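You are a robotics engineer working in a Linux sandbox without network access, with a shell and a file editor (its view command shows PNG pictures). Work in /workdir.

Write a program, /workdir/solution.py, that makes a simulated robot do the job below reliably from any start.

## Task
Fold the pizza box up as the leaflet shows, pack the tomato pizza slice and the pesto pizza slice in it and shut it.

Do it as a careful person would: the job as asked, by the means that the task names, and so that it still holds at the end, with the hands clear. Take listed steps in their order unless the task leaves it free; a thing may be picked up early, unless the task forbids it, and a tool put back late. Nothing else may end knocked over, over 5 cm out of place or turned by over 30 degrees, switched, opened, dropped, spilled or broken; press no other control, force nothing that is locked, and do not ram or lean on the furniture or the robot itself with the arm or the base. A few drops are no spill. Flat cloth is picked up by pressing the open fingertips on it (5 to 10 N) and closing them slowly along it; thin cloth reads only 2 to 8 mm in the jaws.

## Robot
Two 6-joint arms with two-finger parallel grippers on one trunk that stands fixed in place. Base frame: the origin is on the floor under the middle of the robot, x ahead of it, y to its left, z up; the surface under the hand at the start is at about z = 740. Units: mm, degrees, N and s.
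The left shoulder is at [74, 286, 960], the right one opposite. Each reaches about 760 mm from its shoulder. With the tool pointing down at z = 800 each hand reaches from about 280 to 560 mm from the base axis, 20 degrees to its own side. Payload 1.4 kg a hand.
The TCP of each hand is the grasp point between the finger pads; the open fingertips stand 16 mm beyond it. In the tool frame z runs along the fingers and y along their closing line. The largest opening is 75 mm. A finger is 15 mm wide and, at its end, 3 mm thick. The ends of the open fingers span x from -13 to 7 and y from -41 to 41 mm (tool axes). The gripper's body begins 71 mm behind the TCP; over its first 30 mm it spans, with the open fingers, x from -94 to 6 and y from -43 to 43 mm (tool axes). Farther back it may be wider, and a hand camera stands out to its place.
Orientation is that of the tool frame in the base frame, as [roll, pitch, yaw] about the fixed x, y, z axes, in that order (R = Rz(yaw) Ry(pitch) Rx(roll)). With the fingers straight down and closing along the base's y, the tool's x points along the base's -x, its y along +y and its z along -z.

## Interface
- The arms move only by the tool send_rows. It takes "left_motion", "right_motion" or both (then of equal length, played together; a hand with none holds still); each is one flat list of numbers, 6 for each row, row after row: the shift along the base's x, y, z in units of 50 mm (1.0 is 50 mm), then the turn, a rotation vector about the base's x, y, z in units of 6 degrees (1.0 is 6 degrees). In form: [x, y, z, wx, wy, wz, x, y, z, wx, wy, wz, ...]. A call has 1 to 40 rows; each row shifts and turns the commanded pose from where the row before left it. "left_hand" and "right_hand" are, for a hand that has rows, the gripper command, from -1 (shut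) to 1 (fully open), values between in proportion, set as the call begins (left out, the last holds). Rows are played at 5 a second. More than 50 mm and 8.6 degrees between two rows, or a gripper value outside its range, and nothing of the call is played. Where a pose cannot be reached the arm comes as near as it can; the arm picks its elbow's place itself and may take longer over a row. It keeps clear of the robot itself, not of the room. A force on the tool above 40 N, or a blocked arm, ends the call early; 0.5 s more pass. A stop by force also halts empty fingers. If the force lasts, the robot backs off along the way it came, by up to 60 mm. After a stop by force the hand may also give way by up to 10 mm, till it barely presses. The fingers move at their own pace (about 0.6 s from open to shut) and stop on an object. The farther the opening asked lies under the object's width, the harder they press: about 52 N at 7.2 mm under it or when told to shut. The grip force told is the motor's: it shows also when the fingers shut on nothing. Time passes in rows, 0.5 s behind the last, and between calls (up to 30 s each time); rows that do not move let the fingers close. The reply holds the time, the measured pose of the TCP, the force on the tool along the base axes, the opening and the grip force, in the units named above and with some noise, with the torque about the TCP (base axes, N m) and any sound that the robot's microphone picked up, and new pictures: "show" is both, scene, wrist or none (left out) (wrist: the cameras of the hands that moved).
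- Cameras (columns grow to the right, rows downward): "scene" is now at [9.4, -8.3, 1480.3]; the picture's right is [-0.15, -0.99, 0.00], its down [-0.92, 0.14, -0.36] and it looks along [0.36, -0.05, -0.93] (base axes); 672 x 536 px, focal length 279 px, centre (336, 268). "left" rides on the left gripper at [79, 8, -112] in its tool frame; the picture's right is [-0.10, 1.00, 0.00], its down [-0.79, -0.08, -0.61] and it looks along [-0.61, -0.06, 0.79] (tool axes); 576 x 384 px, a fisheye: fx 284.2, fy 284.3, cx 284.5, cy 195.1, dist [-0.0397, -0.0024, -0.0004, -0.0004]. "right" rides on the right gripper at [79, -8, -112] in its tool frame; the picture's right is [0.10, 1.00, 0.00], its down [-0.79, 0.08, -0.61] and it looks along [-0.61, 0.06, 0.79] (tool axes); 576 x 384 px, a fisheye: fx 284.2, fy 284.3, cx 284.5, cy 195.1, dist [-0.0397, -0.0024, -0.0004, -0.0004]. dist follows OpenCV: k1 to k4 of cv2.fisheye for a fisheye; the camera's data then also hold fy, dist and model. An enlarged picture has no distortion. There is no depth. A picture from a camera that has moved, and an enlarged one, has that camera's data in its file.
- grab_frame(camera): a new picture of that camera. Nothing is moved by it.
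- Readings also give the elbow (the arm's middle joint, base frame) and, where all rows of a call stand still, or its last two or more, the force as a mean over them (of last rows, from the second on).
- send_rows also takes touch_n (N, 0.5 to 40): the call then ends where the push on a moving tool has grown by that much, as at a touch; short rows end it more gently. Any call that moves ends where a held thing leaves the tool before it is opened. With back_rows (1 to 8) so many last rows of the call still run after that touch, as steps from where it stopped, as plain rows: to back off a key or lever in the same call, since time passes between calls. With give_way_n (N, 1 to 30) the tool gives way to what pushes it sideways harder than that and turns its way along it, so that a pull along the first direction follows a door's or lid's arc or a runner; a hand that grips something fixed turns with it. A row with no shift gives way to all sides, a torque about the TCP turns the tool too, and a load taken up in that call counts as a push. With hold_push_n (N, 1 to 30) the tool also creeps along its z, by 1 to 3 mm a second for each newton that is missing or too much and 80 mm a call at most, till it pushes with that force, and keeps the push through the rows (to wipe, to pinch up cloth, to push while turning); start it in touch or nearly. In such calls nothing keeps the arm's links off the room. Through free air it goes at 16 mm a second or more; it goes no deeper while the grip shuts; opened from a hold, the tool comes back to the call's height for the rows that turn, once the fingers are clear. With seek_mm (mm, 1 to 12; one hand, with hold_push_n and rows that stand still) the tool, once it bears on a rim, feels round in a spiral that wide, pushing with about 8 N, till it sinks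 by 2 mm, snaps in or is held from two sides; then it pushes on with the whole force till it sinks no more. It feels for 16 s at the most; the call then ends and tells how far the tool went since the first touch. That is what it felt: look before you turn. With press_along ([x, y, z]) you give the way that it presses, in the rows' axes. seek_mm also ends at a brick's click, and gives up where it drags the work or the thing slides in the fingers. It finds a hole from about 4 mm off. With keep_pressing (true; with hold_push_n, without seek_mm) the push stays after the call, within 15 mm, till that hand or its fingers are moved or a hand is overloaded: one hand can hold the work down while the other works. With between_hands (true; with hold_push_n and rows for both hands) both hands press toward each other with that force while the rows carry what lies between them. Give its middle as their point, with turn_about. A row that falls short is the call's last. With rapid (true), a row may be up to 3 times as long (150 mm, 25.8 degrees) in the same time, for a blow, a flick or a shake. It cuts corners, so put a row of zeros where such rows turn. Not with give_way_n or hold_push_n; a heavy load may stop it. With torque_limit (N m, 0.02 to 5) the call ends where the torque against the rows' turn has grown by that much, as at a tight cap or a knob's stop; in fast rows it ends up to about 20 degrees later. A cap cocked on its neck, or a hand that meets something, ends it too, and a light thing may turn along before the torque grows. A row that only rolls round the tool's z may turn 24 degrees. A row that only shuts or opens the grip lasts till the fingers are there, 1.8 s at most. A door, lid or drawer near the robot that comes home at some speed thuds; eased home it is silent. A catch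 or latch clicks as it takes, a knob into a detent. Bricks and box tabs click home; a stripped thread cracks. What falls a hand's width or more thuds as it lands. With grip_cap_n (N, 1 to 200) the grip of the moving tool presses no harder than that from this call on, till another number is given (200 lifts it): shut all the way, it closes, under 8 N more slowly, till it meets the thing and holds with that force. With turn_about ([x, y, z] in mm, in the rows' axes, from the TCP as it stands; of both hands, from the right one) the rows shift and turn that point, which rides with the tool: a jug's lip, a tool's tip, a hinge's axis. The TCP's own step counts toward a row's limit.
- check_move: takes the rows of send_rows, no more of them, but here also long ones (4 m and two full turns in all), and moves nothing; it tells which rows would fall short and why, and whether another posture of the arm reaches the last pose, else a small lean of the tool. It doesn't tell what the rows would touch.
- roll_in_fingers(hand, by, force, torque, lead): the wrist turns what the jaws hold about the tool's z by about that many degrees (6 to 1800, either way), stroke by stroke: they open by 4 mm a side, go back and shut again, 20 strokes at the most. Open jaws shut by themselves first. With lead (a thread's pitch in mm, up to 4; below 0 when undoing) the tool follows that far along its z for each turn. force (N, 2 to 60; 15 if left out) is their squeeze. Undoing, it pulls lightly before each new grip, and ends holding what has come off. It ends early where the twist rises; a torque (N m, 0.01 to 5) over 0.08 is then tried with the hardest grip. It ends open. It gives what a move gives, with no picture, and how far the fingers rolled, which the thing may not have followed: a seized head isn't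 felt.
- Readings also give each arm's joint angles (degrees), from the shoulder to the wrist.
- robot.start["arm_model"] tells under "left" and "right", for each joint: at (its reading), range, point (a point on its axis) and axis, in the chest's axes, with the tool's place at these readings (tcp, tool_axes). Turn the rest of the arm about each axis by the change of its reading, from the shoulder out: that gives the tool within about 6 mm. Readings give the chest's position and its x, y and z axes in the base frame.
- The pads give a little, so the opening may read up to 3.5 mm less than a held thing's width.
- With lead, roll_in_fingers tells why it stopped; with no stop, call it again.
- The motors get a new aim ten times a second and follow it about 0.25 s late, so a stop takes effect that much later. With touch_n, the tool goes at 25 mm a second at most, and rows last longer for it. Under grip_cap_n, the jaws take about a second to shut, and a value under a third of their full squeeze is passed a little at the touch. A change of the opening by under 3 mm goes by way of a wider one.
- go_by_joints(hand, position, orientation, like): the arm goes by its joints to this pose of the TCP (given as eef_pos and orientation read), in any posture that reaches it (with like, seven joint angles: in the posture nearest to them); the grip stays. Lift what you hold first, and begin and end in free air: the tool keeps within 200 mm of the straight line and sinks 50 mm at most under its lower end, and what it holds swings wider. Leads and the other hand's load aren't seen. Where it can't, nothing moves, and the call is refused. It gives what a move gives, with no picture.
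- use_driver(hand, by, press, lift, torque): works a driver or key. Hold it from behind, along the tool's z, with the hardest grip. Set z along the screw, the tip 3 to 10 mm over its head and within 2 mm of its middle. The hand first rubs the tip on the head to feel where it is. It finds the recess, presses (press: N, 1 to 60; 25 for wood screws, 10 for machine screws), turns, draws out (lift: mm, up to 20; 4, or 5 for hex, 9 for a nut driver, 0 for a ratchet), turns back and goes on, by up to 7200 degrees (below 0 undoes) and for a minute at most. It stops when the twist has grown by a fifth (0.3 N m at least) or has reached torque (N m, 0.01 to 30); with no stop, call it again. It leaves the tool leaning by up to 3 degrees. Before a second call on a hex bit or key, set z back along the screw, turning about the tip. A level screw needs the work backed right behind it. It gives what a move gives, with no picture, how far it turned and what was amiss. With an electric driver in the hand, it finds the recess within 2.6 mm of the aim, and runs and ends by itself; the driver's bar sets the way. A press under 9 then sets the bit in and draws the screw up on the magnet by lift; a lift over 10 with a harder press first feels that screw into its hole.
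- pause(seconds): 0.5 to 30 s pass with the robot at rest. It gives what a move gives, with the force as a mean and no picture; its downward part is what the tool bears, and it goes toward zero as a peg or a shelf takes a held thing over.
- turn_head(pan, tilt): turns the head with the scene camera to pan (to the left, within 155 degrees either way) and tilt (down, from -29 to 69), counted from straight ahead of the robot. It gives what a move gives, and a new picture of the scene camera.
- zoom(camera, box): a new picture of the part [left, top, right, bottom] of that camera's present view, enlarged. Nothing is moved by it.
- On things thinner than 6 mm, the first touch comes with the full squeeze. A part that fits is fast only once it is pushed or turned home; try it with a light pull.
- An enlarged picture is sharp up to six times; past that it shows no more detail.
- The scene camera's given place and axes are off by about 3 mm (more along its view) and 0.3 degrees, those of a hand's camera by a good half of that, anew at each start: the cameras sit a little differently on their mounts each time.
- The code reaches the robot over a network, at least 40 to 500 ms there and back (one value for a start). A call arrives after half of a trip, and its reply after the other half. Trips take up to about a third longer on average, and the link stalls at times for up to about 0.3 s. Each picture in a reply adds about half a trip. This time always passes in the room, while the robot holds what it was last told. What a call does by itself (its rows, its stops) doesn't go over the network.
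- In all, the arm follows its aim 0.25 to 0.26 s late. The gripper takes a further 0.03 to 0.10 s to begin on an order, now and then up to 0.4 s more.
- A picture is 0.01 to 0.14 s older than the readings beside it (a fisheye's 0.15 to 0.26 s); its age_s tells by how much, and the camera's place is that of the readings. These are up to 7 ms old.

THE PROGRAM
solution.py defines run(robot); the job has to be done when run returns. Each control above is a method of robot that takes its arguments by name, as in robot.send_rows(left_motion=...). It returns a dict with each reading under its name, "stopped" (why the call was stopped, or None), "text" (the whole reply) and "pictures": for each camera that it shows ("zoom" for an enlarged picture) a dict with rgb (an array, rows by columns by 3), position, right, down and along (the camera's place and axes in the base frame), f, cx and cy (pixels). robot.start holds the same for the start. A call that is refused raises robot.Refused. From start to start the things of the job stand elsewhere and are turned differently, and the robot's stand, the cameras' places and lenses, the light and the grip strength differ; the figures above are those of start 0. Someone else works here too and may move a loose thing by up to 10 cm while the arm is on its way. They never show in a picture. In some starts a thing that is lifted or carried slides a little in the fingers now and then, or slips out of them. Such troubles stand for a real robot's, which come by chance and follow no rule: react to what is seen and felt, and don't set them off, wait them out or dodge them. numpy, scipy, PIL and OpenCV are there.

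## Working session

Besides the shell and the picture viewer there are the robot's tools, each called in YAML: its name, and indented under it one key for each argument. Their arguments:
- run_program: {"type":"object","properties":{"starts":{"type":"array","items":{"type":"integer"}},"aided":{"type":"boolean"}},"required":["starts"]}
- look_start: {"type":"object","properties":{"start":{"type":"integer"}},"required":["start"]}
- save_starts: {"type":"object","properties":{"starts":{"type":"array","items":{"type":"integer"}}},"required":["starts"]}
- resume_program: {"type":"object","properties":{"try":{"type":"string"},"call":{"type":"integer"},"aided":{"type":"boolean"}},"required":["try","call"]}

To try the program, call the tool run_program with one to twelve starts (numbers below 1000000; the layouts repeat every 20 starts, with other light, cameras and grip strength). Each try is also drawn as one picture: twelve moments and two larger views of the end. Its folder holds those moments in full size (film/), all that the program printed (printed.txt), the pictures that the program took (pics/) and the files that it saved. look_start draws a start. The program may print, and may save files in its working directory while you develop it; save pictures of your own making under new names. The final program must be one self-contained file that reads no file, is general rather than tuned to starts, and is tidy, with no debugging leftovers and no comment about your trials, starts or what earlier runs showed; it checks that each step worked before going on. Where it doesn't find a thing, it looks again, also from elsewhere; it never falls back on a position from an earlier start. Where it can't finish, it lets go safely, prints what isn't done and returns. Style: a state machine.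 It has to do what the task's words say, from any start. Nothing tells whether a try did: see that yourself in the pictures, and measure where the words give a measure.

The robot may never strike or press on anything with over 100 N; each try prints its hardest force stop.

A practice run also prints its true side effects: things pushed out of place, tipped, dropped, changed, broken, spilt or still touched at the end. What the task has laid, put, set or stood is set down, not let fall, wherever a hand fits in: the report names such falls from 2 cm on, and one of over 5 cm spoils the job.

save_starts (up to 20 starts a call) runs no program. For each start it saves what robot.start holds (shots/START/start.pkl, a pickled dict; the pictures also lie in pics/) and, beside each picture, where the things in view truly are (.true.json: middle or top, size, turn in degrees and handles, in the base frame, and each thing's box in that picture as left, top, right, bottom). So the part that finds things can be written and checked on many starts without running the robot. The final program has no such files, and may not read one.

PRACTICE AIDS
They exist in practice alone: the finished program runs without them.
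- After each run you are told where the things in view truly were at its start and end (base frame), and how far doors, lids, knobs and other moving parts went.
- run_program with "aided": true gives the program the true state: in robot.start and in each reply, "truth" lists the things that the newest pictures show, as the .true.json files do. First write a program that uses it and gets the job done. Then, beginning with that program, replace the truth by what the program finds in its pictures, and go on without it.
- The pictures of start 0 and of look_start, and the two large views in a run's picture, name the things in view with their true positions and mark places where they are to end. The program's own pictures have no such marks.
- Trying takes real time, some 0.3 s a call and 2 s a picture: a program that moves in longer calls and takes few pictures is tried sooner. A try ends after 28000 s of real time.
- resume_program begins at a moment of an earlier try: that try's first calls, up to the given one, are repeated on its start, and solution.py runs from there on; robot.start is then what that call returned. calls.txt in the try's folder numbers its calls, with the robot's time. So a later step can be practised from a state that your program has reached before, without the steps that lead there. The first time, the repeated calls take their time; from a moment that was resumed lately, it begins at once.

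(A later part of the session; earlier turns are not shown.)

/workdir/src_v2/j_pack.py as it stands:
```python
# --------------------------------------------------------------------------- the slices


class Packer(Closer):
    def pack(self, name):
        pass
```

```bash
cd /workdir; cat src/e_room.py src/e_slices.py src/f_motion.py
```

```text
# --------------------------------------------------------------------------- the table top


def square(cells):
    return np.ones((cells, cells), np.uint8)


def morph(mask, operation, cells):
    return cv2.morphologyEx(mask.astype(np.uint8), operation, square(cells)) > 0


class Room:
    """The table's extent and the heights of what stands on it, from the scene camera."""
    CORNER, CELL, SHAPE = vec(100, -600), 5, (160, 280)
    LOW, TALL = 40, 280

    def __init__(self, belief, picture):
        self.level = belief.box.t[2]
        cells = np.stack(np.meshgrid(*map(np.arange, self.SHAPE), indexing='ij'), -1)
        points = np.dstack([self.CORNER + cells * self.CELL, np.full(self.SHAPE, self.level)])
        camera = belief.camera('scene', picture, belief.x)[0]
        colours = picture.sample(picture.project(camera.inverse()(points)))
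        tint = chroma(colours) - table_chroma(picture)
        eye = belief.box.inverse()(camera.t)
        rays = belief.box.inverse()(points.reshape(-1, 3)) - eye
        card = PATTERN.cast(panel_frames(belief.x[ANGLES]), eye, rays)[1].reshape(self.SHAPE) >= 0
        bare = morph(np.linalg.norm(tint, axis=-1) < 0.07, cv2.MORPH_OPEN, 3)
        dark = colours.max(-1) < 0.55 * np.median(colours.max(-1)[bare])
        dark = morph(morph(dark, cv2.MORPH_OPEN, 5), cv2.MORPH_DILATE, 3)
        _, parts, sizes, _ = cv2.connectedComponentsWithStats(bare.astype(np.uint8))
        bare &= sizes[parts, cv2.CC_STAT_AREA] > 1000
        table = cv2.fillConvexPoly(np.zeros(self.SHAPE, np.uint8),
                                   cv2.convexHull(np.argwhere(bare)[:, ::-1].astype(np.int32)), 1)
        self.inside = cv2.distanceTransform(table, cv2.DIST_L2, 3) * self.CELL
        bare |= morph(card, cv2.MORPH_DILATE, 5)
        things = morph((table > 0) & ~bare & ~dark, cv2.MORPH_OPEN, 5)
        pale = things & (np.linalg.norm(tint, axis=-1) < 0.2)
        tall = morph(morph(pale, cv2.MORPH_OPEN, 3), cv2.MORPH_CLOSE, 21)
        tall = morph(morph(tall, cv2.MORPH_OPEN, 15), cv2.MORPH_DILATE, 15) & tall
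        for row in range(self.SHAPE[0] // 4, 0, -1):
            things[row - 1] |= things[row] & ~bare[row - 1]
        rise = np.cumsum(np.maximum.accumulate(tall), 0) * self.CELL * 2.5
        heights = np.where(rise > 0, np.minimum(self.LOW + rise, self.TALL), things * self.LOW)
        self.heights = cv2.dilate(heights.astype(np.float32), square(5))

    def cells(self, points):
        index = np.round((points[..., :2] - self.CORNER) / self.CELL).astype(int)
        return tuple(np.moveaxis(np.clip(index, 0, np.array(self.SHAPE) - 1), -1, 0))

    def hits(self, points):
        """How many of the points lie in something that stands on the table."""
        heights = self.heights[self.cells(points)]
        return int(((heights > 0) & (points[..., 2] < self.level + heights)).sum())

    def bare(self, points):
        return (self.inside[self.cells(points)] > 5) & (self.heights[self.cells(points)] == 0)

    def margin(self, box):
        """How far the middle of the box is from the table's edge."""
        return self.inside[self.cells(box.t)]
# --------------------------------------------------------------------------- finding the slices

SLICES = ('tomato', 'pesto')
TOPPING_HEIGHT = 14
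LEAST_SCORE = {'tomato': 0.15, 'pesto': 0.25}


def topping_maps(colours, table):
    """How much each colour looks like tomato sauce, like greens and like crust."""
    red, green = np.moveaxis(chroma(colours) - table, -1, 0)
    lit = colours.max(-1) > 40
    sauce = np.minimum(red - green - 0.28, red - 0.47) / 0.12
    greens = np.minimum(green - red - 0.03, green - 0.15) / 0.1
    crust = np.minimum(red - 0.35, green - 0.28) / 0.06
    return [(np.clip(layer, 0, 1) * lit).astype(np.float32) for layer in (sauce, greens, crust)]


def slice_templates(cell, yaw):
    """The topping with a bare band round it, and the crust roll at the -x end."""
    steps = np.arange(-round(80 / cell), round(80 / cell) + 1) * cell
    x, y = np.moveaxis(np.stack(np.meshgrid(steps, steps), -1) @ turn(Z, yaw)[:2, :2], -1, 0)

    def patch(first, last, half):
        return np.clip(np.minimum(np.minimum(x - first, last - x), half - np.abs(y)) / cell + 0.5, 0, 1)

    templates = 2 * patch(-40, 59, 22.5) - patch(-48, 67, 31), patch(-61, -43, 24)
    return [(template * cell ** 2 / 4500).astype(np.float32) for template in templates]


def find_slice(kind, picture, camera, guess, radius, yaws=range(0, 360, 6)):
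    """The frame of a slice whose underside lies in the plane of a guessed frame, or None."""
    table = table_chroma(picture)

    def best_match(frame, radius, cell, yaws):
        steps = np.arange(-round((80 + radius) / cell), round((80 + radius) / cell) + 1) * cell
        points = np.stack([*np.meshgrid(steps, steps), np.full((len(steps),) * 2, TOPPING_HEIGHT)], -1)
        seen = camera.inverse()(frame(points))
        sauce, greens, crust = topping_maps(picture.sample(picture.project(seen)) * (seen[..., 2:] > 20), table)
        near_sauce = cv2.dilate(cv2.blur(sauce, (3, 3)), square(round(20 / cell)))
        topping = sauce + greens * near_sauce if kind == 'tomato' else greens * (1 - near_sauce)
        best = (-np.inf,)
        for yaw in yaws:
            inside, roll = slice_templates(cell, yaw)
            score = cv2.matchTemplate(topping, inside, cv2.TM_CCORR)
            _, peak, _, where = cv2.minMaxLoc(score * (1 + cv2.matchTemplate(crust, roll, cv2.TM_CCORR)))
            best = max(best, (peak, yaw, where))
        return frame * flat(*(np.array(best[2]) - (len(score) - 1) / 2) * cell, best[1]), best[0]

    found, score = best_match(best_match(guess, radius, 3, yaws)[0], 6, 1, range(-5, 6))
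    return found if score > LEAST_SCORE[kind] else None
# --------------------------------------------------------------------------- moving

PARKED = {'left': Pose(down(35), vec(230, 500, 960)), 'right': Pose(down(-35), vec(230, -500, 960))}
HEAD_VIEWS = ((0, 62), (-25, 60), (20, 62))
LOOKOUTS = {'right': Pose(down(0), vec(370, -180, 930)), 'left': Pose(down(0), vec(370, 180, 930))}


class Body:
    """Moves the hands through poses and keeps the belief up to date."""

    def __init__(self, robot):
        self.robot = robot
        self.arms = {hand: Arm(hand, robot.start) for hand in HANDS}
        pictures = {name: Picture(data) for name, data in robot.start['pictures'].items()}
        self.belief = Belief(self.arms, pictures)
        self.heard = ''
        for hand, arm in self.arms.items():
            arm.lens_shift = find_lens_shift(pictures[hand], arm.reading, arm.width)

    @property
    def room(self):
        return self.belief.room

    def take(self, reply):
        for hand, arm in self.arms.items():
            before = arm.q
            arm.read(reply)
            moved = np.abs(arm.q - before)
            drift = min(0.07, 0.02 * moved.max()) + 0.003 * moved
            self.belief.loosen(OFFSETS[hand], drift * vec(1, 1, 1, 2, 2, 2))
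        self.heard += ' '.join(re.findall(r'heard:.*', reply['text']))
        return reply

    def pause(self, seconds):
        if seconds:
            self.take(self.robot.pause(seconds=seconds))

    def rows(self, hand, commands, step, angle):
        rows, last = [], self.arms[hand].command
        for goal in commands:
            count = max(1, math.ceil(np.linalg.norm(goal(-TIP) - last(-TIP)) / step),
                        math.ceil(np.linalg.norm(turn_vector(goal.R @ last.R.T)) / angle))
            rows += [between(last, goal, (i + 1) / count) for i in range(count)]
            last = goal
        return rows or [last]

    def send(self, plans, count, options):
        for hand, plan in plans.items():
            arm, rows = self.arms[hand], []
            for i in range(count):
                goal = plan[min(i, len(plan) - 1)]
                rows += [*(goal(-TIP) - arm.command(-TIP)) / 50, *turn_vector(goal.R @ arm.command.R.T) / 6]
                arm.command = goal
                if i < len(plan) - 1:
                    arm.follow(arm.chain.inverse(goal)[0])
            options[hand + '_motion'] = [float(v) for v in rows]
        return self.take(self.robot.send_rows(**options))

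    def move(self, step=20, angle=6, still=0, widths=None, cap=None, show=None, **ways):
        """Plays each hand's list of poses in the base frame; widths are set as the move begins."""
        plans = {hand: [self.arms[hand].command_for(pose, self.belief.x[OFFSETS[hand]]) for pose in poses]
                 for hand, poses in ways.items()}
        options = {hand + '_hand': max(-1.0, min(1.0, float(2 * width / OPEN - 1)))
                   for hand, width in (widths or {}).items()}
        if cap:
            options['grip_cap_n'] = cap
        for _ in range(20):
            plans = {hand: self.rows(hand, plan, step + 0.01, angle + 0.01) for hand, plan in plans.items()}
            count = max(map(len, plans.values())) + still
            played = min(count, 40)
            reply = self.send(plans, played, dict(options, show=show) if show and played == count else options)
            options = {}
            if reply['stopped']:
                for hand, arm in self.arms.items():
                    plans.setdefault(hand, [arm.command])
                    arm.command, arm.adrift = arm.reading, True
                if 'left the tool' not in reply['stopped']:
                    raise Trouble('the arm stopped: %s' % reply['stopped'])
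                played = int(re.search(r'\d+', reply['stopped']).group()) - 1
            elif 'out of reach' in reply['text']:
                for hand in plans:
                    self.arms[hand].command, self.arms[hand].adrift = self.arms[hand].reading, True
                raise Trouble('the arm fell short of a pose')
            elif played == count:
                return reply
            plans = {hand: plan[played:] or plan[-1:] for hand, plan in plans.items()}
        raise Trouble('a move keeps being stopped')

    def do(self, hand, site, *poses, width=None, **options):
        """Moves one hand through poses given in a site's frame."""
        return self.move(widths=None if width is None else {hand: width},
                         **{hand: [placed(site, pose) for pose in poses]}, **options)

    def reach(self, site, tries=3, **ways):
        """Moves to poses, and then trims off what the joints' friction has left undone."""
        ways = {hand: [placed(site, pose._replace(push=0 * Z) if pose.push is None else pose) for pose in poses]
                for hand, poses in ways.items()}
        for attempt in range(tries):
            self.move(step=6, angle=3, **ways)
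            ways = {hand: poses[-1:] for hand, poses in ways.items()}
            misses = {hand: np.linalg.norm(pose.t - self.belief.tool(hand).t) for hand, (pose,) in ways.items()}
            if max(misses.values()) < 1.5 or attempt == tries - 1:
                return
            for hand, (pose,) in ways.items():
                arm = self.arms[hand]
                miss = arm.chain.inverse(pose)[0] - arm.links(self.belief.x[OFFSETS[hand]])
                arm.trim = arm.trim + np.clip(miss, -2, 2) * (misses[hand] > 1)

    def here(self, hand, site=HOME):
        return Pose(*(site.inverse() * self.belief.tool(hand)))

    def press_down(self, hand, site, pose, force):
        """Sets the fingertips down gently at a pose and presses there."""
        self.do(hand, site, raised(pose, 9), step=12)
        self.do(hand, site, raised(pose, -2), pose._replace(push=-Z * force), step=5)

    def lift_off(self, hand, height=55):
        self.arms[hand].trim = np.zeros(6)
        here, chain = self.here(hand), self.arms[hand].chain
        self.do(hand, HOME, chain.nearest(raised(here, 4)), chain.nearest(raised(here, height)), step=12)

    def route(self, hand, goal, floor):
        """Poses from here to a goal, by the joints, over a floor and clear of tall things."""
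        chain = self.arms[hand].chain

        def cleared(pose):
            pose = chain.nearest(raised(pose, max(0, floor - pose.t[2])))
            while self.room and pose.t[0] > 280 and self.room.hits(Frame(pose.R, pose.t)(HAND)):
                pose = chain.nearest(Pose(pose.R, pose.t - 10 * X + 2 * Z))
            return Pose(pose.R, pose.t + X * max(0, -off_platform(pose)))

        ends = [cleared(self.belief.tool(hand)), cleared(goal)]
        first, last = (chain.inverse(p)[0] for p in ends)
        count = math.ceil(np.abs(last - first).max() / 8)
        way = [chain.forward(first + (last - first) * (i + 1) / count)[0] for i in range(count - 1)]
        return [pose for pose in [ends[0], *map(cleared, way), ends[1]] if chain.inverse(pose)[1] > 0] + [goal]

    def floor(self):
        """A height for the fingertips that clears the box."""
        return self.belief.box.t[2] + max(60, self.belief.edges()[:, 2].max() + 30)

    def travel(self, hand, goal, floor=None, **options):
        """Takes a hand through free air to a pose; after a stop its command is first set anew."""
        arm = self.arms[hand]
        if arm.adrift:
            self.take(self.robot.go_by_joints(
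                hand=hand, position=arm.command(-TIP).tolist(), like=np.insert(arm.q, 2, 0).tolist(),
                orientation=Rotation.from_matrix(arm.command.R).as_euler('xyz', degrees=True).tolist()))
            arm.adrift = False
        return self.do(hand, HOME, *self.route(hand, goal, floor or self.floor()), step=40, angle=8, **options)

    def park(self, *hands):
        for hand in hands:
            if np.linalg.norm(self.here(hand).t - PARKED[hand].t) > 60:
                self.travel(hand, PARKED[hand], max(860, self.floor()))

    def views(self, zoom=False):
        """Pictures of the table from the head and then from each hand, for as long as they are wanted."""
        self.park(*HANDS)
        for pan, tilt in HEAD_VIEWS:
            picture = Picture(self.take(self.robot.turn_head(pan=pan, tilt=tilt))['pictures']['scene'])
            if zoom:
                box = np.r_[picture.centre - picture.size / 4, picture.centre + picture.size / 4]
                picture = Picture(self.robot.zoom(camera='scene', box=box.astype(int).tolist())['pictures']['zoom'])
            yield 'scene', picture
        for hand, lookout in LOOKOUTS.items():
            yield hand, Picture(self.travel(hand, lookout, 900, still=2, show='wrist')['pictures'][hand])
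            self.park(hand)

    def look(self, hand, reply=None):
        reply = reply or self.move(show='wrist', **{hand: []})
        picture = Picture(reply['pictures'][hand])
        if self.belief.update(hand, picture) is None:
            raise Trouble('the %s camera does not show the box as expected' % hand)
        return picture

    def approach(self, hand, pose, width, floor=None):
        """Brings a hand to a pose in the box frame and looks whether the box is still there."""
        box = self.belief.box
        self.look(hand, self.travel(hand, placed(box, pose), floor, width=width, cap=200, still=2, show='wrist'))
        if apart(box, self.belief.box) > 45:
            raise Trouble('the box has been moved')
```

```bash
cd /workdir; cat src/g_places.py src/h_folds.py
```

```text
# --------------------------------------------------------------------------- placing the box for a step

HANDY = (345, 100, 0)
SPOTS = sorted((flat(HANDY[0] + x, HANDY[1] + y, HANDY[2] + yaw) for x in range(-75, 121, 15)
                for y in range(-100, 201, 20) for yaw in range(-40, 41, 10)), key=lambda f: apart(f, flat(*HANDY)))
GOOD, FAIR = 7, 3


class Planner(Body):
    """Picks the hand and its posture for a step, and moves the box to where the step is easy.

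    A role maps each option, a tuple that begins with a hand, to its poses in the box frame.
    Options are listed from the most to the least liked.
    """

    def ease(self, hand, pose, parts=slice(None)):
        """Room to spare at a pose, in degrees of joint travel or the like of it."""
        chain = self.arms[hand].chain
        q, ease = chain.inverse(pose)
        if ease < 0:
            return ease
        if self.room.hits(Frame(pose.R, pose.t)(HAND[parts])):
            return -5
        if pose.push is not None:
            angles, distance = chain.give(q, pose)
            ease = min(ease, chain.margin(q + angles), (MOST_GIVE + 25 - distance) / 5,
                       off_platform(chain.forward(q + angles)[0]))
        return min(ease, off_platform(pose))

    def choose(self, box, role, least=-99):
        """The most liked option that is easy with the box at a place, or else the easiest."""
        best = least, None
        for option, poses in role.items():
            ease = GOOD
            for pose in poses:
                ease = min(ease, self.ease(option[0], placed(box, pose)))
                if ease <= best[0]:
                    break
            else:
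                best = ease, option
            if best[0] >= GOOD:
                break
        return best

    def best_spot(self, roles):
        """The place for the box that best serves some roles, and their ease there."""
        box, edges = self.belief.box, self.belief.edges()[::4]
        touching, best, worth = self.room.hits(box(edges)), (-3, box), -5
        for spot in SPOTS:
            bar = worth + apart(spot, flat(*HANDY)) / 60
            if bar >= GOOD:
                break
            spot = Frame(spot.R, spot.t + Z * box.t[2])
            ease = min(GOOD, (self.room.margin(spot) - 80) / 6)
            if ease <= bar or self.room.hits(spot(edges)):
                continue
            for role in roles:
                if ease > bar:
                    ease = min(ease, self.choose(spot, role, bar)[0])
            if ease > bar and all(self.room.hits(between(box, spot, share)(edges)) <= touching
                                  for share in (0.2, 0.4, 0.6, 0.8)):
                best, worth = (ease, spot), worth + ease - bar
        return best

    def walls(self):
        return [sign for sign, name in ((-1, 'side-'), (1, 'side+')) if self.belief.angle(name) > 70]

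    def arrange(self, *roles, leeway=50):
        """Moves the box if need be, parks the idle hand and returns an option for each role."""
        for attempt in range(5):
            box = self.belief.box
            eases, options = zip(*(self.choose(box, role) for role in roles))
            ease, spot = self.best_spot(roles) if self.walls() or min(eases) < FAIR else (FAIR, box)
            if min(eases) >= max(0, min(FAIR, ease - 1)) and (apart(box, spot) < leeway or attempt > 1):
                self.park(*set(HANDS) - {option[0] for option in options})
                return options if len(roles) > 1 else options[0]
            if ease < 0:
                break
            self.shift_box(spot)
        raise Trouble('no place is found for the box where the hands reach')

    def shift_box(self, goal):
        """Slides the box, held by a side wall or, if none stands, by pressing on its floor."""
        walls = self.walls()
        if walls:
            grips = {(hand, x, yaw, lean): Pose(down(yaw, lean), vec(81.5 * x, -25, 25))
                     for lean in (0, 15, -15) for hand in HANDS for x in walls for yaw in (90, -90)}
        else:
            grips = {(hand, yaw, lean): Pose(down(yaw, lean), vec(0, 30, 3 + 6 * abs(sin(lean))))
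                     for lean in (0, 15, -15) for hand in HANDS for yaw in (90, -90)}
            grips.update({(hand, yaw): Pose(down(yaw), vec(0, 30, 3)) for hand in HANDS for yaw in (0, 180)})
        box = self.belief.box
        for share in (1, 0.6, 0.3):
            end = between(box, goal, share)
            ease, option = self.choose(box, {option: [raised(pose, 50), pose, placed(box.inverse() * end, pose)]
                                             for option, pose in grips.items()})
            if ease >= FAIR:
                break
        if ease < 0:
            raise Trouble('the box is out of reach')
        hand, pose = option[0], grips[option]
        self.park(*set(HANDS) - {hand})
        self.approach(hand, raised(pose, 50), 28 if walls else OPEN)
        (self.carry if walls else self.drag)(hand, pose, self.belief.box, end)
        self.lift_off(hand)
        self.belief.x[:3] = *end.t[:2], self.belief.x[2] + bearing(*(self.belief.box.R.T @ end.R)[:2, 0])
        self.belief.loosen(PLACE, [12, 12, 4, 0])
        self.look(hand)

    def carry(self, hand, pose, box, end):
        self.do(hand, box, raised(pose, 25), pose, step=12)
        self.do(hand, box, pose, width=0, still=2)
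        self.do(hand, HOME, *(placed(between(box, end, share), pose) for share in (0.25, 0.5, 0.75, 1)),
                step=10, angle=3)
        self.do(hand, end, pose, width=26, still=1)

    def drag(self, hand, pose, box, end, press=16):
        self.press_down(hand, box, pose, press)
        goal = placed(end, pose)
        push = unit(goal.t - box(pose.t)) * press * 0.45 - Z * press
        self.do(hand, HOME, *(placed(between(box, end, share), pose)._replace(push=push)
                              for share in (0.2, 0.4, 0.6, 0.8, 1)), step=8, angle=2)
        aim = goal.t
        for _ in range(3):
            miss = (goal.t - self.here(hand).t) * (1, 1, 0)
            if np.linalg.norm(miss) < 5:
                break
            aim = aim + miss
            self.do(hand, HOME, Pose(goal.R, aim, push), step=8)
        self.do(hand, HOME, self.here(hand)._replace(push=-Z * press), step=8)

# --------------------------------------------------------------------------- folding

LENGTH = {'side': 36.5, 'wing': 29.0, 'flap': 28.6, 'top': 40.3}
STROKE_PRESS, STROKE_PULL, STROKE_ROLL = 22, 3.5, 24
SPARE = 5
ROLL_IN = [(70, 1, -35, 0), (64, 14, -35, 0), (56, 30, -35, 0), (44, 44, -35, 0), (28, 54, -35, 36),
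           (12, 59, -35, 36), (-3, 60, -35, 36), (-14, 57, -30, 36), (-22, 51, -20, 36),
           (-26, 44, -10, 36), (-27, 35, 0, 36), (-26, 26, 0, 36), (-24, 18, 0, 36)]


class Grasp(namedtuple('Grasp', 'hand flip pitch')):
    """Hand poses with the jaws across a crease.

    In a crease's frame the origin is on the hinge, +x points to the panel that is folded and
    +z up. A positive roll leans the hand the way the panel folds.
    """

    def axes(self, roll):
        return turn(-Y, roll) @ turn(X, self.pitch) @ down(-90 * self.flip)

    def at(self, x, z, roll, width, push=None):
        """The inner fingertip at a point."""
        heel = 6 * abs(sin(self.pitch))
        return Pose(self.axes(roll), vec(x + width / 2 * cos(roll), 0, z + heel + width / 2 * sin(roll)), push)

    def astride(self, x, width, roll, height=0.0, push=None, share=1.0):
        """The inner fingertip over the card, or pushing on it with a share of the push."""
        pose = self.at(x, HALF + height + 3 * sin(max(roll, 0)), roll, width, push)
        return pose._replace(at=-self.flip * Y * width / 2 * share)


def grasps(hands, *pitches):
    return [Grasp(hand, flip, pitch) for pitch in (0, *pitches) for hand in hands for flip in (1, -1)]


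def outer_face(radius, angle):
    """A point on the underside of a folded panel, from the top of the card at its hinge."""
    return vec(radius * cos(angle) + HALF * sin(angle), radius * sin(angle) - HALF * cos(angle) - HALF)


def stance(length, angle):
    """The inner fingertip's place and the roll at which open jaws just span a panel's edge."""
    edge = outer_face(length, angle)
    depth = min(20, edge[1] + 3)
    inner = max(-50, edge[0] - math.sqrt(70 ** 2 + depth ** 2 - edge[1] ** 2))
    way = edge - (inner, 0)
    roll = bearing(*way) - math.degrees(math.asin(depth / np.linalg.norm(way)))
    return inner, roll - 0.5 if angle < 15 else max(roll, 0)


class Folder(Planner):
    """Makes the folds."""

    def crease(self, name, along=0):
        """A crease's frame in the box frame."""
        panel = PANELS[name]
        axes = np.array([np.cross(Z, panel.axis), -panel.axis, Z]).T
        return self.belief.panel(panel.parent) * Frame(axes, panel.hinge - panel.axis * along)

    def tilt(self, name):
        """How far a panel's free edge has come up."""
        return self.belief.angle(name) + (name == 'top') * 0.83 * self.belief.angle('inner')

    def fold(self, name, wanted, least, goal=None, hold=0):
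        """Strokes a panel until it stays up; card springs back, so it is bent on to a goal."""
        for count in range(12):
            angle = self.tilt(name)
            if name in self.belief.finished or angle >= least:
                return self.belief.finish(name) if goal else None
            bent = self.stroke(name, goal, hold, (0, 12, -12)[count % 3] * (angle < 10))
            if bent and angle > wanted - 25:
                goal = min(170, goal + min(12, (wanted - self.tilt(name)) / 0.6))
        raise Trouble('the %s does not stay up' % name)

    def stance(self, name):
        return stance(LENGTH[name.strip('+-')], self.tilt(name))

    def stroke_role(self, name, along=0):
        inner, roll = self.stance(name)
        push, crease = vec(-STROKE_PULL, 0, -STROKE_PRESS), self.crease(name, along)
        return {g: [placed(crease, pose) for pose in (
            g.astride(inner, 40, STROKE_ROLL, 0, push, 1.4), g.astride(inner, OPEN, roll, 0, push),
            g.astride(inner + SPARE, OPEN, roll, 8), g.astride(inner + SPARE, OPEN, roll, 45))]
            for g in grasps(HANDS, -10, 10)}

    def stroke(self, name, goal, hold, along):
        """One finger holds the card down inside the crease, the other draws the panel's edge up."""
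        def hover(height):
            inner, roll = self.stance(name)
            return placed(self.crease(name, along), grasp.astride(inner + SPARE, OPEN, roll, height))

        grasp = self.arrange(self.stroke_role(name, along))
        hand = grasp.hand
        self.approach(hand, hover(45), OPEN)
        self.look(hand, self.do(hand, self.belief.box, hover(8), step=12, still=2, show='wrist'))
        angle = self.tilt(name)
        try:
            bent = self.draw_up(name, grasp, self.belief.box * self.crease(name, along), goal, hold)
        except Trouble:
            bent = False
            self.do(hand, HOME, self.here(hand), width=self.arms[hand].width + 15, cap=200)
        here = self.here(hand)
        self.do(hand, HOME, raised(here, 4), raised(here, 14), step=12)
        reply = self.do(hand, self.belief.box, hover(45), width=OPEN, step=12, still=2, show='wrist')
        self.belief.loosen(PLACE, [10, 10, 3, 0])
        self.belief.unsettle([child for child in CREASES if PANELS[child].parent == name], 8)
        if name == 'top':
            self.belief.unsettle([name], 5)
        else:
            self.belief.expect(name, max(angle, 0.6 * (goal - 15)) if bent else angle + 12, 16)
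        self.look(hand, reply)
        return bent

    def draw_up(self, name, grasp, site, goal, hold):
        """The stroke itself. Returns whether it has bent the panel on to the goal."""
        hand, arm = grasp.hand, self.arms[grasp.hand]
        length, angle, (inner, roll) = LENGTH[name.strip('+-')], self.tilt(name), self.stance(name)
        low, first, trim = angle < 15, angle < 10 or not goal, np.zeros(3)

        def pressing(width, press, share, pull=STROKE_PULL):
            push = vec(-pull, 0, -STROKE_PRESS * press) + trim * press
            return grasp.astride(inner, width, roll, 0, push, share)

        way_down = [grasp.astride(inner + SPARE, OPEN, roll, 4)]
        inner += SPARE * (angle < 10)
        way_down += [grasp.astride(inner, OPEN, roll, height) for height in (3, -1)]
        self.do(hand, site, *way_down, pressing(OPEN, 0.7, 0.6 if low else 1, 0), step=5)
        self.do(hand, site, pressing(71, 0.85, 0.7 if low else 1, STROKE_PULL / 2), width=58, cap=5, still=2, step=5)
        if angle < 4:
            inner = max(inner, (site.inverse() * self.belief.tool(hand))(-grasp.flip * Y * arm.width / 2)[0])
        pose = pressing(arm.width, 0.9, 0.85 if low else 1)
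        self.do(hand, site, pose, step=6)
        trim = np.clip((pose.push - site.R.T @ arm.pushing()) * (1, 0, 1), -4, 4)
        end = outer_face(0.78 * length, goal or 0) - (inner, 0)
        self.do(hand, site, pressing(arm.width, 1, 0.9 if low else 1), still=2, step=5,
                width=length + 4 if first else np.linalg.norm(end), cap=15 if angle < 10 else 13.5)
        for roll in (9, 19) if first else (14, STROKE_ROLL):
            self.do(hand, site, pressing(arm.width - 1, 1, 1.4), angle=3, step=8)
            if first and arm.squeeze < 3:
                break
        bent = not first and arm.width < max(np.linalg.norm(end), -inner) + 4
        if bent:
            self.do(hand, site, pressing(arm.width - 2, 1, 1.2), cap=22, angle=3, step=4, still=2)
            roll = min(STROKE_ROLL, bearing(*end))
            self.do(hand, site, pressing(np.linalg.norm(end), 0.8, 0.7, STROKE_PULL / 2), angle=3, step=4, still=1)
            self.pause(hold)
        width = min(OPEN, arm.width + 25)
        self.do(hand, site, pressing(width, 0.4, 1, 0), pressing(width, 0.2, 1, 0), width=width, cap=200, step=8)
        return bent

    def fold_ear(self, name):
        """Pinches an ear from above and turns it well past square about its upright crease."""
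        side, end = (1 if name[-1] == '+' else -1), (1 if name.startswith('back') else -1)
        corner, goal = flat(81.5 * side, 83.2 * end, 90 * end), 150

        def at(yaw, angle, z=24, out=0, push=None):
            return placed(corner * flat(0, 0, angle * side * end), Pose(down(yaw), vec(31, -out * side * end, z), push))

        angle = self.belief.angle(name)
        hand, yaw = self.arrange({(hand, yaw): [at(yaw, a) for a in np.linspace(goal, angle, 6)] + [at(yaw, angle, 60)]
                                  for hand in HANDS for yaw in (0, 180)})
        self.approach(hand, at(yaw, angle, 58), 36)
        box, angle, out = self.belief.box, self.belief.angle(name), 26 * cos(self.belief.angle('side' + name[-1]))
        self.do(hand, box, at(yaw, angle, 48, out), at(yaw, angle, 24, out), step=12)
        self.do(hand, box, at(yaw, angle), width=0, still=2)
        self.do(hand, box, *(at(yaw, a, push=-Z * 5) for a in np.linspace(angle, goal, 20)[1:]), angle=8.5)
        self.pause(15)
        self.do(hand, box, *(at(yaw, a, push=-Z * 2) for a in np.linspace(goal, 100, 7)[1:]), angle=8.5)
        self.do(hand, HOME, self.here(hand), width=24)
        self.lift_off(hand, 50)
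        self.belief.loosen(PLACE, [10, 10, 3, 0])
        self.belief.expect(name, 87, 16)
        self.look(hand)
        if self.belief.angle(name) < 60:
            raise Trouble('the %s does not stay in' % name)
        self.belief.finish(name, 87)

    def roll_front(self):
        """Sweeps the front wall up, rolls its top over the ears and squeezes the inner wall in."""
        middle, crease = flat(0, 35, -90, HALF), self.crease('front')
        holder, grasp = self.arrange(
            {g: [placed(middle, g.astride(0, 0, 20, 0, -Z * 20)), placed(middle, g.astride(0, 0, 20, 70))]
             for g in grasps(['left'], -10, 10)},
            {g: [placed(crease, g.at(*point)) for point in [(-26, 1, 0, 28), (92, 2, -35, 0)] + ROLL_IN[::3]]
             for g in grasps(['right'], -10, 10, -20, 20)}, leeway=30)
        self.park('right')
        self.approach('left', placed(middle, holder.astride(0, 0, 20, 70)), 0)
        self.press_down('left', self.belief.box * middle, holder.astride(0, 0, 20), 20)
        self.approach('right', placed(crease, grasp.at(92, 45, -35, 0)), 0)
        site, arm = self.belief.box * crease, self.arms['right']
        self.do('right', site, grasp.at(88, 2, -35, 0), grasp.at(72, 1, -35, 0), step=8)
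        for point in ROLL_IN:
            push = site.R.T @ arm.pushing() * (1, 0, 1)
            push *= min(1, 14 / np.linalg.norm(push))
            self.do('right', site, grasp.at(*point, push), width=point[3], step=6, angle=4)
        self.do('right', site, grasp.at(-26, 15, 0, 28, -Z * 5), width=28, still=1, step=4)
        self.do('right', site, grasp.at(-26, 1.5, 0, 28, -Z * 8), step=3)
        self.do('right', site, grasp.at(-26, 4, 0, 28, 0 * Z), step=3)
        self.do('right', site, grasp.at(-8, 4, 0, 10, -Z), width=0, still=4, step=3)
        thickness = arm.width
        self.do('right', site, grasp.at(-8, 4, 0, 10, -Z), cap=6, still=3)
        self.do('right', site, grasp.at(-8, 1.5, 0, 10, -Z * 12), step=2, still=1)
        self.do('right', site, grasp.at(-10, 4, 0, 16, -Z), width=18, cap=200, still=1)
        self.do('right', HOME, self.here('right'), width=30)
        self.lift_off('right', 60)
        self.lift_off('left', 70)
        if not 4 < thickness < 12:
            raise Trouble('the front wall has not rolled in')
        for name, angle in (('front', 90), ('top', 78), ('inner', 100)):
            self.belief.expect(name, angle, 3)
        self.belief.loosen(PLACE, [4, 4, 1, 0])
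        self.look('right')

    def press_front(self):
        """Presses on the front wall's top until its tabs click into the slots."""
        def at(yaw, lean, z, press=None):
            return Pose(down(yaw, lean), vec(0, -81, z), None if press is None else -Z * press)

        hand, *way = self.arrange({(hand, yaw, lean): [at(yaw, lean, 40, 18), at(yaw, lean, 65)]
                                   for lean in (0, -10, 10) for hand in HANDS[::-1] for yaw in (90, -90)})
        self.approach(hand, at(*way, 65), 66)
        box = self.belief.box
        self.do(hand, box, at(*way, 52), step=8)
        self.reach(box, tries=2, **{hand: [at(*way, 44)]})
        for press in (10, 18, 24):
            self.do(hand, box, at(*way, 40, press), step=3)
            if press > 10 and self.heard.count('click') > 1:
                break
        self.do(hand, box, at(*way, 41, 0), step=6)
        self.lift_off(hand, 30)
        if self.heard.count('click') < 2:
            raise Trouble('the tabs have not clicked home')
        for name in ('front', 'top', 'inner', 'side-', 'side+'):
            self.belief.finish(name, 89)
```

```bash
cd /workdir; cat src/i_lid.py src/j_pack.py src/k_job.py
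```

```text
# --------------------------------------------------------------------------- the lid

LID = 163.2
LID_GUESSES = [dict(back=back, lid=lid, flap=flap) for back, lid, flap in ((88, 91, 88), (78, 85, 60), (53, 54, 48))]


def on_lid(back, lid, along, depth):
    """A point along the lid from its crease, and some depth toward its inside."""
    return vec(0, 86.6 + 37.1 * cos(back) + along * cos(back + lid) - depth * sin(back + lid),
               HALF + 37.1 * sin(back) + along * sin(back + lid) + depth * cos(back + lid))


def behind_edge(back, gap=0):
    """Open jaws with the front finger behind the far edge of the lid, still flat with the back wall."""
    axes, forward = down(0, 12), vec(0, -cos(12), sin(12))
    return Pose(axes, on_lid(back, 0, LID, -HALF) + axes @ Z * 25 - forward * (7 + gap + OPEN / 2))


def on_top(back, lid, along, press=2):
    """Open jaws with the front fingertip on the outside of the lid."""
    slope, axes, forward = 180 - back - lid, down(0, 22), vec(0, -cos(22), sin(22))
    tip = on_lid(back, lid, along, -HALF - 3 * max(0, sin(slope - 22)))
    return Pose(axes, tip - forward * OPEN / 2, vec(0, -sin(slope), -cos(slope)) * press, axes.T @ forward * OPEN / 2)


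def over_back(y, z, lean, press=None):
    """Open jaws with the rear fingertip behind the back wall and the front one on the lid."""
    axes, forward = down(0, lean), vec(0, -cos(lean), sin(lean))
    return Pose(axes, vec(0, y, z) + forward * OPEN / 2, None if press is None else -Z * press,
                axes.T @ forward * OPEN / 2)


def before_front(y, z, press=None):
    return Pose(down(0, -30), vec(0, y, z), None if press is None else -Z * press)


class Closer(Folder):
    """Raises the back wall and shuts the lid."""

    def raise_back(self):
        """One hand holds the floor down; the other swings the lid up by its wing."""
        def holding(yaw, z, press=None):
            return Pose(down(yaw, -30), vec(25, 4, 3 + z), None if press is None else -Z * press)

        def pinching(back, depth=14):
            lid = min(5, 0.6 * back) if back > 45 else 0.1 * back
            return Pose(down(-90, 20 - 0.24 * (back + lid)), on_lid(back, lid, 122, depth) - 75.5 * X)

        start = max(0, self.belief.angle('back'))
        (_, yaw), _ = self.arrange({('right', yaw): [holding(yaw, 0, 17), holding(yaw, 55)] for yaw in (0, 180)},
                                   {('left',): [pinching(back) for back in (0, 45, 88)]}, leeway=25)
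        self.park('left')
        self.approach('right', holding(yaw, 55), 0)
        self.press_down('right', self.belief.box, holding(yaw, 0), 17)
        self.approach('left', pinching(start, 55), 30)
        box, start = self.belief.box, max(0, self.belief.angle('back'))
        self.do('left', box, pinching(start, 40), pinching(start), step=10)
        self.do('left', box, pinching(start), width=0, still=2)
        self.do('left', box, *map(pinching, np.linspace(start, 88, 17)), cap=12, step=12, angle=4)
        self.pause(15)
        self.do('left', box, *map(pinching, (80, 70, 60, 53)), step=12, angle=4)
        here = self.here('left')
        self.do('left', HOME, here, width=30, cap=200)
        self.do('left', HOME, drawn_back(here, 70))
        self.belief.expect('back', 37, 16)
        self.belief.unsettle(['lid', 'wing-'], 5)
        self.belief.loosen(PLACE, [5, 5, 2, 0])
        self.lift_off('right', 70)
        self.look('left')
        if self.belief.angle('back') < 25:
            raise Trouble('the back wall does not stay up')

    def lower_lid(self):
        """The left hand swings the lid down against the right one, which stands before the box."""
        back, lid = self.belief.angle('back'), self.belief.angle('lid')
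        fresh = lid < 25
        start = behind_edge(back, 22) if fresh else placed(flat(0, 30, 0), on_top(back, lid, 80))._replace(push=None)
        self.arrange({('right',): [before_front(-91, HALF, 12), before_front(-112, 52), before_front(-64, 44)]},
                     {('left',): [over_back(88, 22, 20, 18), over_back(97, 21, 28), on_top(90, 2, 130),
                                  raised(start, 75), start]}, leeway=25)
        self.park('left')
        self.approach('right', before_front(-112, 55), 0, self.belief.box.t[2] + 70)
        self.do('right', self.belief.box, before_front(-102, 7), before_front(-91, 0.5), step=10)
        self.do('right', self.belief.box, before_front(-91, HALF, 12), step=6)
        self.approach('left', raised(start, 75), OPEN, self.floor() + 20)
        box = self.belief.box
        self.do('left', box, start, step=15)
        if fresh:
            self.do('left', box, *map(behind_edge, np.linspace(back, 75, 5)), step=12, angle=3)
            way = [(90, 2, 130), (90, 10, 90)] + [(90, angle, 64) for angle in (20, 30, 40, 50, 60, 70, 76)]
        else:
            way = np.linspace((back, lid, 80), (90, 76, 64), 7)
        self.do('left', box, *(on_top(*point) for point in way), step=10, angle=3)

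    def tuck_flap(self):
        """The right hand pushes the flap in behind the front wall as the left presses the lid home."""
        box = self.belief.box
        self.reach(box, left=[over_back(97, 21, 28)])
        self.reach(box, left=[over_back(89, 21, 28)])
        self.do('right', box, before_front(-100, 6), before_front(-112, 30), before_front(-112, 51), step=8)
        self.reach(box, right=[before_front(-104, 51)])
        self.reach(box, left=[over_back(88, 21, 28)], right=[before_front(-85, 49), before_front(-64, 45)])
        for lean, press in ((23, 6), (20, 12), (20, 18)):
            self.reach(box, 1, left=[over_back(88, 22, lean, press)], right=[before_front(-64, 44)])
        self.do('right', box, *(before_front(y, z, 0) for y, z in ((-75, 45), (-88, 48), (-100, 56))), step=1.5)
        self.reach(box, 1, left=[over_back(88, 22, 18, 10)], right=[before_front(-112, 70)])
        self.reach(box, 1, left=[over_back(88, 22, 13, 8)])
        self.pause(20)
        self.lift_off('right', 40)
        self.arms['left'].trim = np.zeros(6)
        clear = placed(flat(0, 8, 0, 4), self.here('left', box))
        self.do('left', box, clear, step=3)
        self.do('left', box, raised(clear, 20), step=5)
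        self.do('left', box, placed(flat(0, 40, 0, 50), clear), placed(flat(0, 100, 0, 110), clear))
        self.belief.loosen(PLACE, [8, 8, 2, 0])

    def check_lid(self):
        """Looks whether the lid stays down with its front edge at the front wall."""
        reply = self.move(still=15, show='wrist', left=[])
        self.belief.finished.discard('flap')
        self.belief.decide('left', Picture(reply['pictures']['left']), LID_GUESSES)
        self.look('left', reply)
        _, y, z = on_lid(self.belief.angle('back'), self.belief.angle('lid'), LID, 0)
        if y > -62 or z > 56:
            raise Trouble('the lid has not stayed shut')

# --------------------------------------------------------------------------- packing

SLICE_CORNERS = np.array([(x, y, 0) for x in (-62.5, 62.5) for y in (-26, 26)])
BOARD_HEIGHT, CARRY_HEIGHT, SLICE_GRIP = 12, 50, 12


class Hold(namedtuple('Hold', 'hand flip pitch heading')):
    """Jaws across the middle of a slice, and the way the slice is to lie in the box."""

    def at(self, height):
        """The hand's pose in the slice's frame."""
        return Pose(turn(Y, self.pitch) @ down(self.flip), vec(-3, 0, height + 6 * abs(sin(self.pitch))))


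HOLDS = [Hold(hand, flip, pitch, heading) for pitch in (0, -12, 12, -24, 24, -36, 36) for hand in HANDS[::-1]
         for flip in (0, 180) for heading in (-90, 90) if pitch * heading < 1500]


class Packer(Closer):
    """Finds the slices and lays them side by side in the box."""

    def __init__(self, robot):
        super().__init__(robot)
        self.slices, self.held = {}, None

    def sight(self, kind, name, picture, guess, radius, **options):
        return find_slice(kind, picture, self.belief.camera(name, picture, self.belief.x)[0], guess, radius, **options)

    def find_slices(self):
        self.slices = {}
        middle = flat(430, -50, 0, self.belief.box.t[2] + BOARD_HEIGHT)
        for name, picture in self.views(zoom=True):
            for kind in SLICES:
                self.slices[kind] = self.slices.get(kind) or self.sight(kind, name, picture, middle, 420)
            if all(self.slices.values()):
                return
        raise Trouble('a slice is not found')

    def in_box(self, kind):
        return np.abs(self.belief.box.inverse()(self.slices[kind].t)[:2]).max() < 70

    def packed(self, kind):
        """Whether a slice lies in its own half of the box, clear of the lid's wings and flap."""
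        x, y, _ = (self.belief.box.inverse() * self.slices[kind])(SLICE_CORNERS).T
        x = x * np.sign(x.mean())
        return x.min() > 2 and x.max() < 72 and y.min() > -70 and y.max() < 77

    def follow_slice(self, kind, hand, reply, radius):
        """Takes a slice's place from a hand's picture. Returns how far off it was expected."""
        guess = self.slices[kind]
        level = self.belief.box.t[2] + (2 * HALF if self.in_box(kind) else BOARD_HEIGHT)
        guess = Frame(guess.R, vec(*guess.t[:2], level))
        found = self.sight(kind, hand, Picture(reply['pictures'][hand]), guess, radius)
        if found is None:
            raise Trouble('the %s slice is not where it was' % kind)
        self.slices[kind] = found
        return apart(guess, found)

    def slot(self, kind, hold):
        """A slice's place in the box frame: the half that the other slice leaves free."""
        other, = set(SLICES) - {kind}
        side = -np.sign(self.belief.box.inverse()(self.slices[other].t)[0]) if self.in_box(other) else 1
        return flat(36 * side, 2, hold.heading, 2 * HALF)

    def carry_way(self, start, end):
        """Poses of a hand on a low way from over one place to over another."""
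        height = self.belief.box.t[2] + CARRY_HEIGHT
        return [Pose(R, vec(*t[:2], max(height, t[2]))) for R, t in (between(start, end, i / 4) for i in range(5))]

    def choose_hold(self, kind):
        """The hand and posture that reach both the slice and its slot."""
        def picking(hold):
            box = self.belief.box
            poses = [placed(self.slices[kind], hold.at(height)) for height in (2, 70)]
            way = self.carry_way(poses[0], placed(box * self.slot(kind, hold), hold.at(2)))
            rolls = [self.arms[hold.hand].chain.inverse(pose)[0][5] for pose in way]
            ease = min(self.ease(hold.hand, pose, ~FINGERS) for pose in poses + way[1:3])
            return min(ease, GOOD) if np.abs(np.diff(rolls)).max() < 90 else -99

        eases = {hold: picking(hold) for hold in HOLDS}
        bar = max(0, max(eases.values()) - 2)
        role = {hold: [placed(self.slot(kind, hold), hold.at(height)) for height in (2, 70)]
                for hold in HOLDS if eases[hold] >= bar}
        if not role:
            raise Trouble('the %s slice is out of reach' % kind)
        box, inside = self.belief.box, [name for name in SLICES if self.in_box(name)]
        hold = self.arrange(role, leeway=math.inf)
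        for name in inside:
            self.slices[name] = self.belief.box * box.inverse() * self.slices[name]
        return hold

    def hover_over(self, kind):
        """Brings a hand over a slice, following it if it has been moved."""
        for _ in range(4):
            hold = self.choose_hold(kind)
            reply = self.travel(hold.hand, placed(self.slices[kind], hold.at(70)), self.floor(),
                                width=66 if self.in_box(kind) else OPEN, cap=200, still=2, show='wrist')
            if self.in_box(kind):
                self.look(hold.hand, reply)
            if self.follow_slice(kind, hold.hand, reply, 130) < 45:
                return hold
        raise Trouble('the %s slice keeps moving' % kind)

    def check_grip(self, kind, hand):
        if not 42 < self.arms[hand].width < 60:
            self.held = None
            raise Trouble('the %s slice is not in the fingers' % kind)

    def pick(self, kind, hold):
        hand, level = hold.hand, self.belief.box.t[2]
        self.follow_slice(kind, hand, self.do(hand, self.slices[kind], hold.at(30), step=12, still=2, show='wrist'), 25)
        site = self.slices[kind]
        self.reach(site, 2, **{hand: [hold.at(24)]})
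        self.do(hand, site, hold.at(level - site.t[2]), step=4)
        site = Frame(site.R, site.t + Z * np.clip(self.here(hand, site).t[2] - hold.at(0).t[2], -BOARD_HEIGHT, 25))
        self.arms[hand].trim = np.zeros(6)
        self.do(hand, site, hold.at(2.5), step=6)
        self.do(hand, site, hold.at(2.5), width=0, cap=SLICE_GRIP, still=7)
        self.held = hand, self.here(hand)
        self.check_grip(kind, hand)
        self.slices[kind] = site

    def lay_in(self, kind, hold):
        hand, grip = hold.hand, Frame(*hold.at(2)[:2])

        def over_slot(height):
            return raised(placed(self.belief.box * self.slot(kind, hold), Pose(*grip)), height)

        way = self.carry_way(self.here(hand), over_slot(0))
        self.do(hand, HOME, way[0], step=8)
        self.check_grip(kind, hand)
        for _ in range(3):
            reply = self.do(hand, HOME, *way[1:], step=16, angle=5, still=2, show='wrist')
            self.check_grip(kind, hand)
            box, tool = self.belief.box, self.belief.tool(hand)
            found = self.sight(kind, hand, Picture(reply['pictures'][hand]), tool * grip.inverse(), 30, yaws=[0])
            if found:
                grip = Frame(grip.R, vec(found.inverse()(tool.t)[0], *grip.t[1:]))
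            self.look(hand, reply)
            if apart(box, self.belief.box) < 20:
                break
            way = self.carry_way(self.here(hand), over_slot(0))
        self.reach(HOME, 2, **{hand: [over_slot(CARRY_HEIGHT - 5)]})
        self.check_grip(kind, hand)
        self.do(hand, HOME, over_slot(12), step=8)
        self.held = hand, over_slot(0)
        self.slices[kind] = self.belief.box * self.slot(kind, hold)
        self.set_down()

    def set_down(self):
        """Lowers the slice in the fingers to where it was last meant to lie, and lets go."""
        (hand, pose), self.held = self.held, None
        if np.linalg.norm((self.here(hand).t - pose.t)[:2]) > 15:
            self.do(hand, HOME, *self.carry_way(self.here(hand), pose), step=16, angle=5)
        self.do(hand, HOME, raised(pose, -6), step=4)
        self.do(hand, HOME, self.here(hand), width=62, cap=200, still=2)
        self.lift_off(hand, 70)

    def pack(self, kind):
        """Looks at a slice and packs it, until it is seen to lie packed."""
        for _ in range(4):
            hold = self.hover_over(kind)
            if self.packed(kind):
                return
            self.pick(kind, hold)
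            self.lay_in(kind, hold)
        raise Trouble('the %s slice does not lie well in the box' % kind)
# --------------------------------------------------------------------------- the job

SIDES = ('side-', 'side+')
EARS = ('back ear-', 'back ear+', 'front ear-', 'front ear+')
State = namedtuple('State', 'words creases')
STATES = {
    'side_walls': State('the side walls are not up', SIDES),
    'ears': State('the ears are not folded in', EARS),
    'front_wall': State('the front wall is not rolled in', ('front', 'top', 'inner')),
    'tabs': State('the tabs are not in their slots', ()),
    'lid_edges': State('the wings and the flap of the lid are not folded', ('wing-', 'wing+', 'flap')),
    'back_wall': State('the back wall is not up', ('back', 'lid')),
    'packing': State('the slices are not both packed', ()),
    'shut': State('the lid is not shut', ('back', 'lid')),
}


class Job(Packer):
    """The state machine. Each state does one step, checks it and returns the next state."""

    def run(self):
        self.pending, state, setbacks = 'side_walls', 'survey', Counter()
        while state != 'done':
            self.pending = state if state in STATES else self.pending
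            try:
                state = getattr(self, state)()
            except (Trouble, self.robot.Refused) as trouble:
                print('%s: %s' % (state, trouble))
                setbacks[self.pending] += 1
                if state == 'give_up':
                    break
                state = 'recover' if setbacks[self.pending] <= 6 else 'give_up'

    def let_go(self):
        if self.held:
            self.set_down()
        for hand, arm in self.arms.items():
            if self.here(hand).t[2] < self.floor() + 15:
                arm.trim = np.zeros(6)
                self.do(hand, HOME, arm.chain.nearest(self.here(hand)), step=6)
                self.do(hand, HOME, width=arm.width + 14, cap=200, still=2)
                self.lift_off(hand, 60)

    def recover(self):
        self.let_go()
        self.belief.unsettle(STATES[self.pending].creases, 20)
        self.belief.loosen(PLACE, [15, 15, 5, 0])
        return 'survey'

    def give_up(self):
        names = list(STATES)
        print('Not done: %s.' % '; '.join(STATES[name].words for name in names[names.index(self.pending):]))
        self.let_go()
        return 'done'

    def survey(self):
        scene = None
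        for name, picture in self.views():
            scene = picture if name == 'scene' else scene
            if self.room and self.belief.update(name, picture) or self.belief.find(name, picture, HANDY):
                self.belief.room = Room(self.belief, scene)
                return self.pending
        raise Trouble('the box is not found')

    def side_walls(self):
        for name in sorted(SIDES, key=lambda side: -self.choose(self.belief.box, self.stroke_role(side))[0]):
            self.fold(name, wanted=89, least=83, goal=148, hold=20)
        return 'ears'

    def ears(self):
        for name in EARS:
            if name not in self.belief.finished:
                self.fold_ear(name)
        return 'front_wall'

    def front_wall(self):
        if self.belief.angle('front') < 15:
            self.fold('top', wanted=20, least=14)
        self.roll_front()
        return 'tabs'

    def tabs(self):
        self.press_front()
        return 'lid_edges'

    def lid_edges(self):
        for name in ('wing-', 'wing+'):
            self.fold(name, wanted=96, least=89, goal=162, hold=8)
        self.fold('flap', wanted=57, least=49, goal=105)
        return 'back_wall'

    def back_wall(self):
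        self.raise_back()
        return 'packing'

    def packing(self):
        self.find_slices()
        first, second = sorted(SLICES, key=self.in_box, reverse=True)
        for kind in (first, second, first):
            self.pack(kind)
        return 'shut'

    def shut(self):
        self.lower_lid()
        self.tuck_flap()
        self.check_lid()
        self.park(*HANDS)
        return 'done'


def run(robot):
    Job(robot).run()
```

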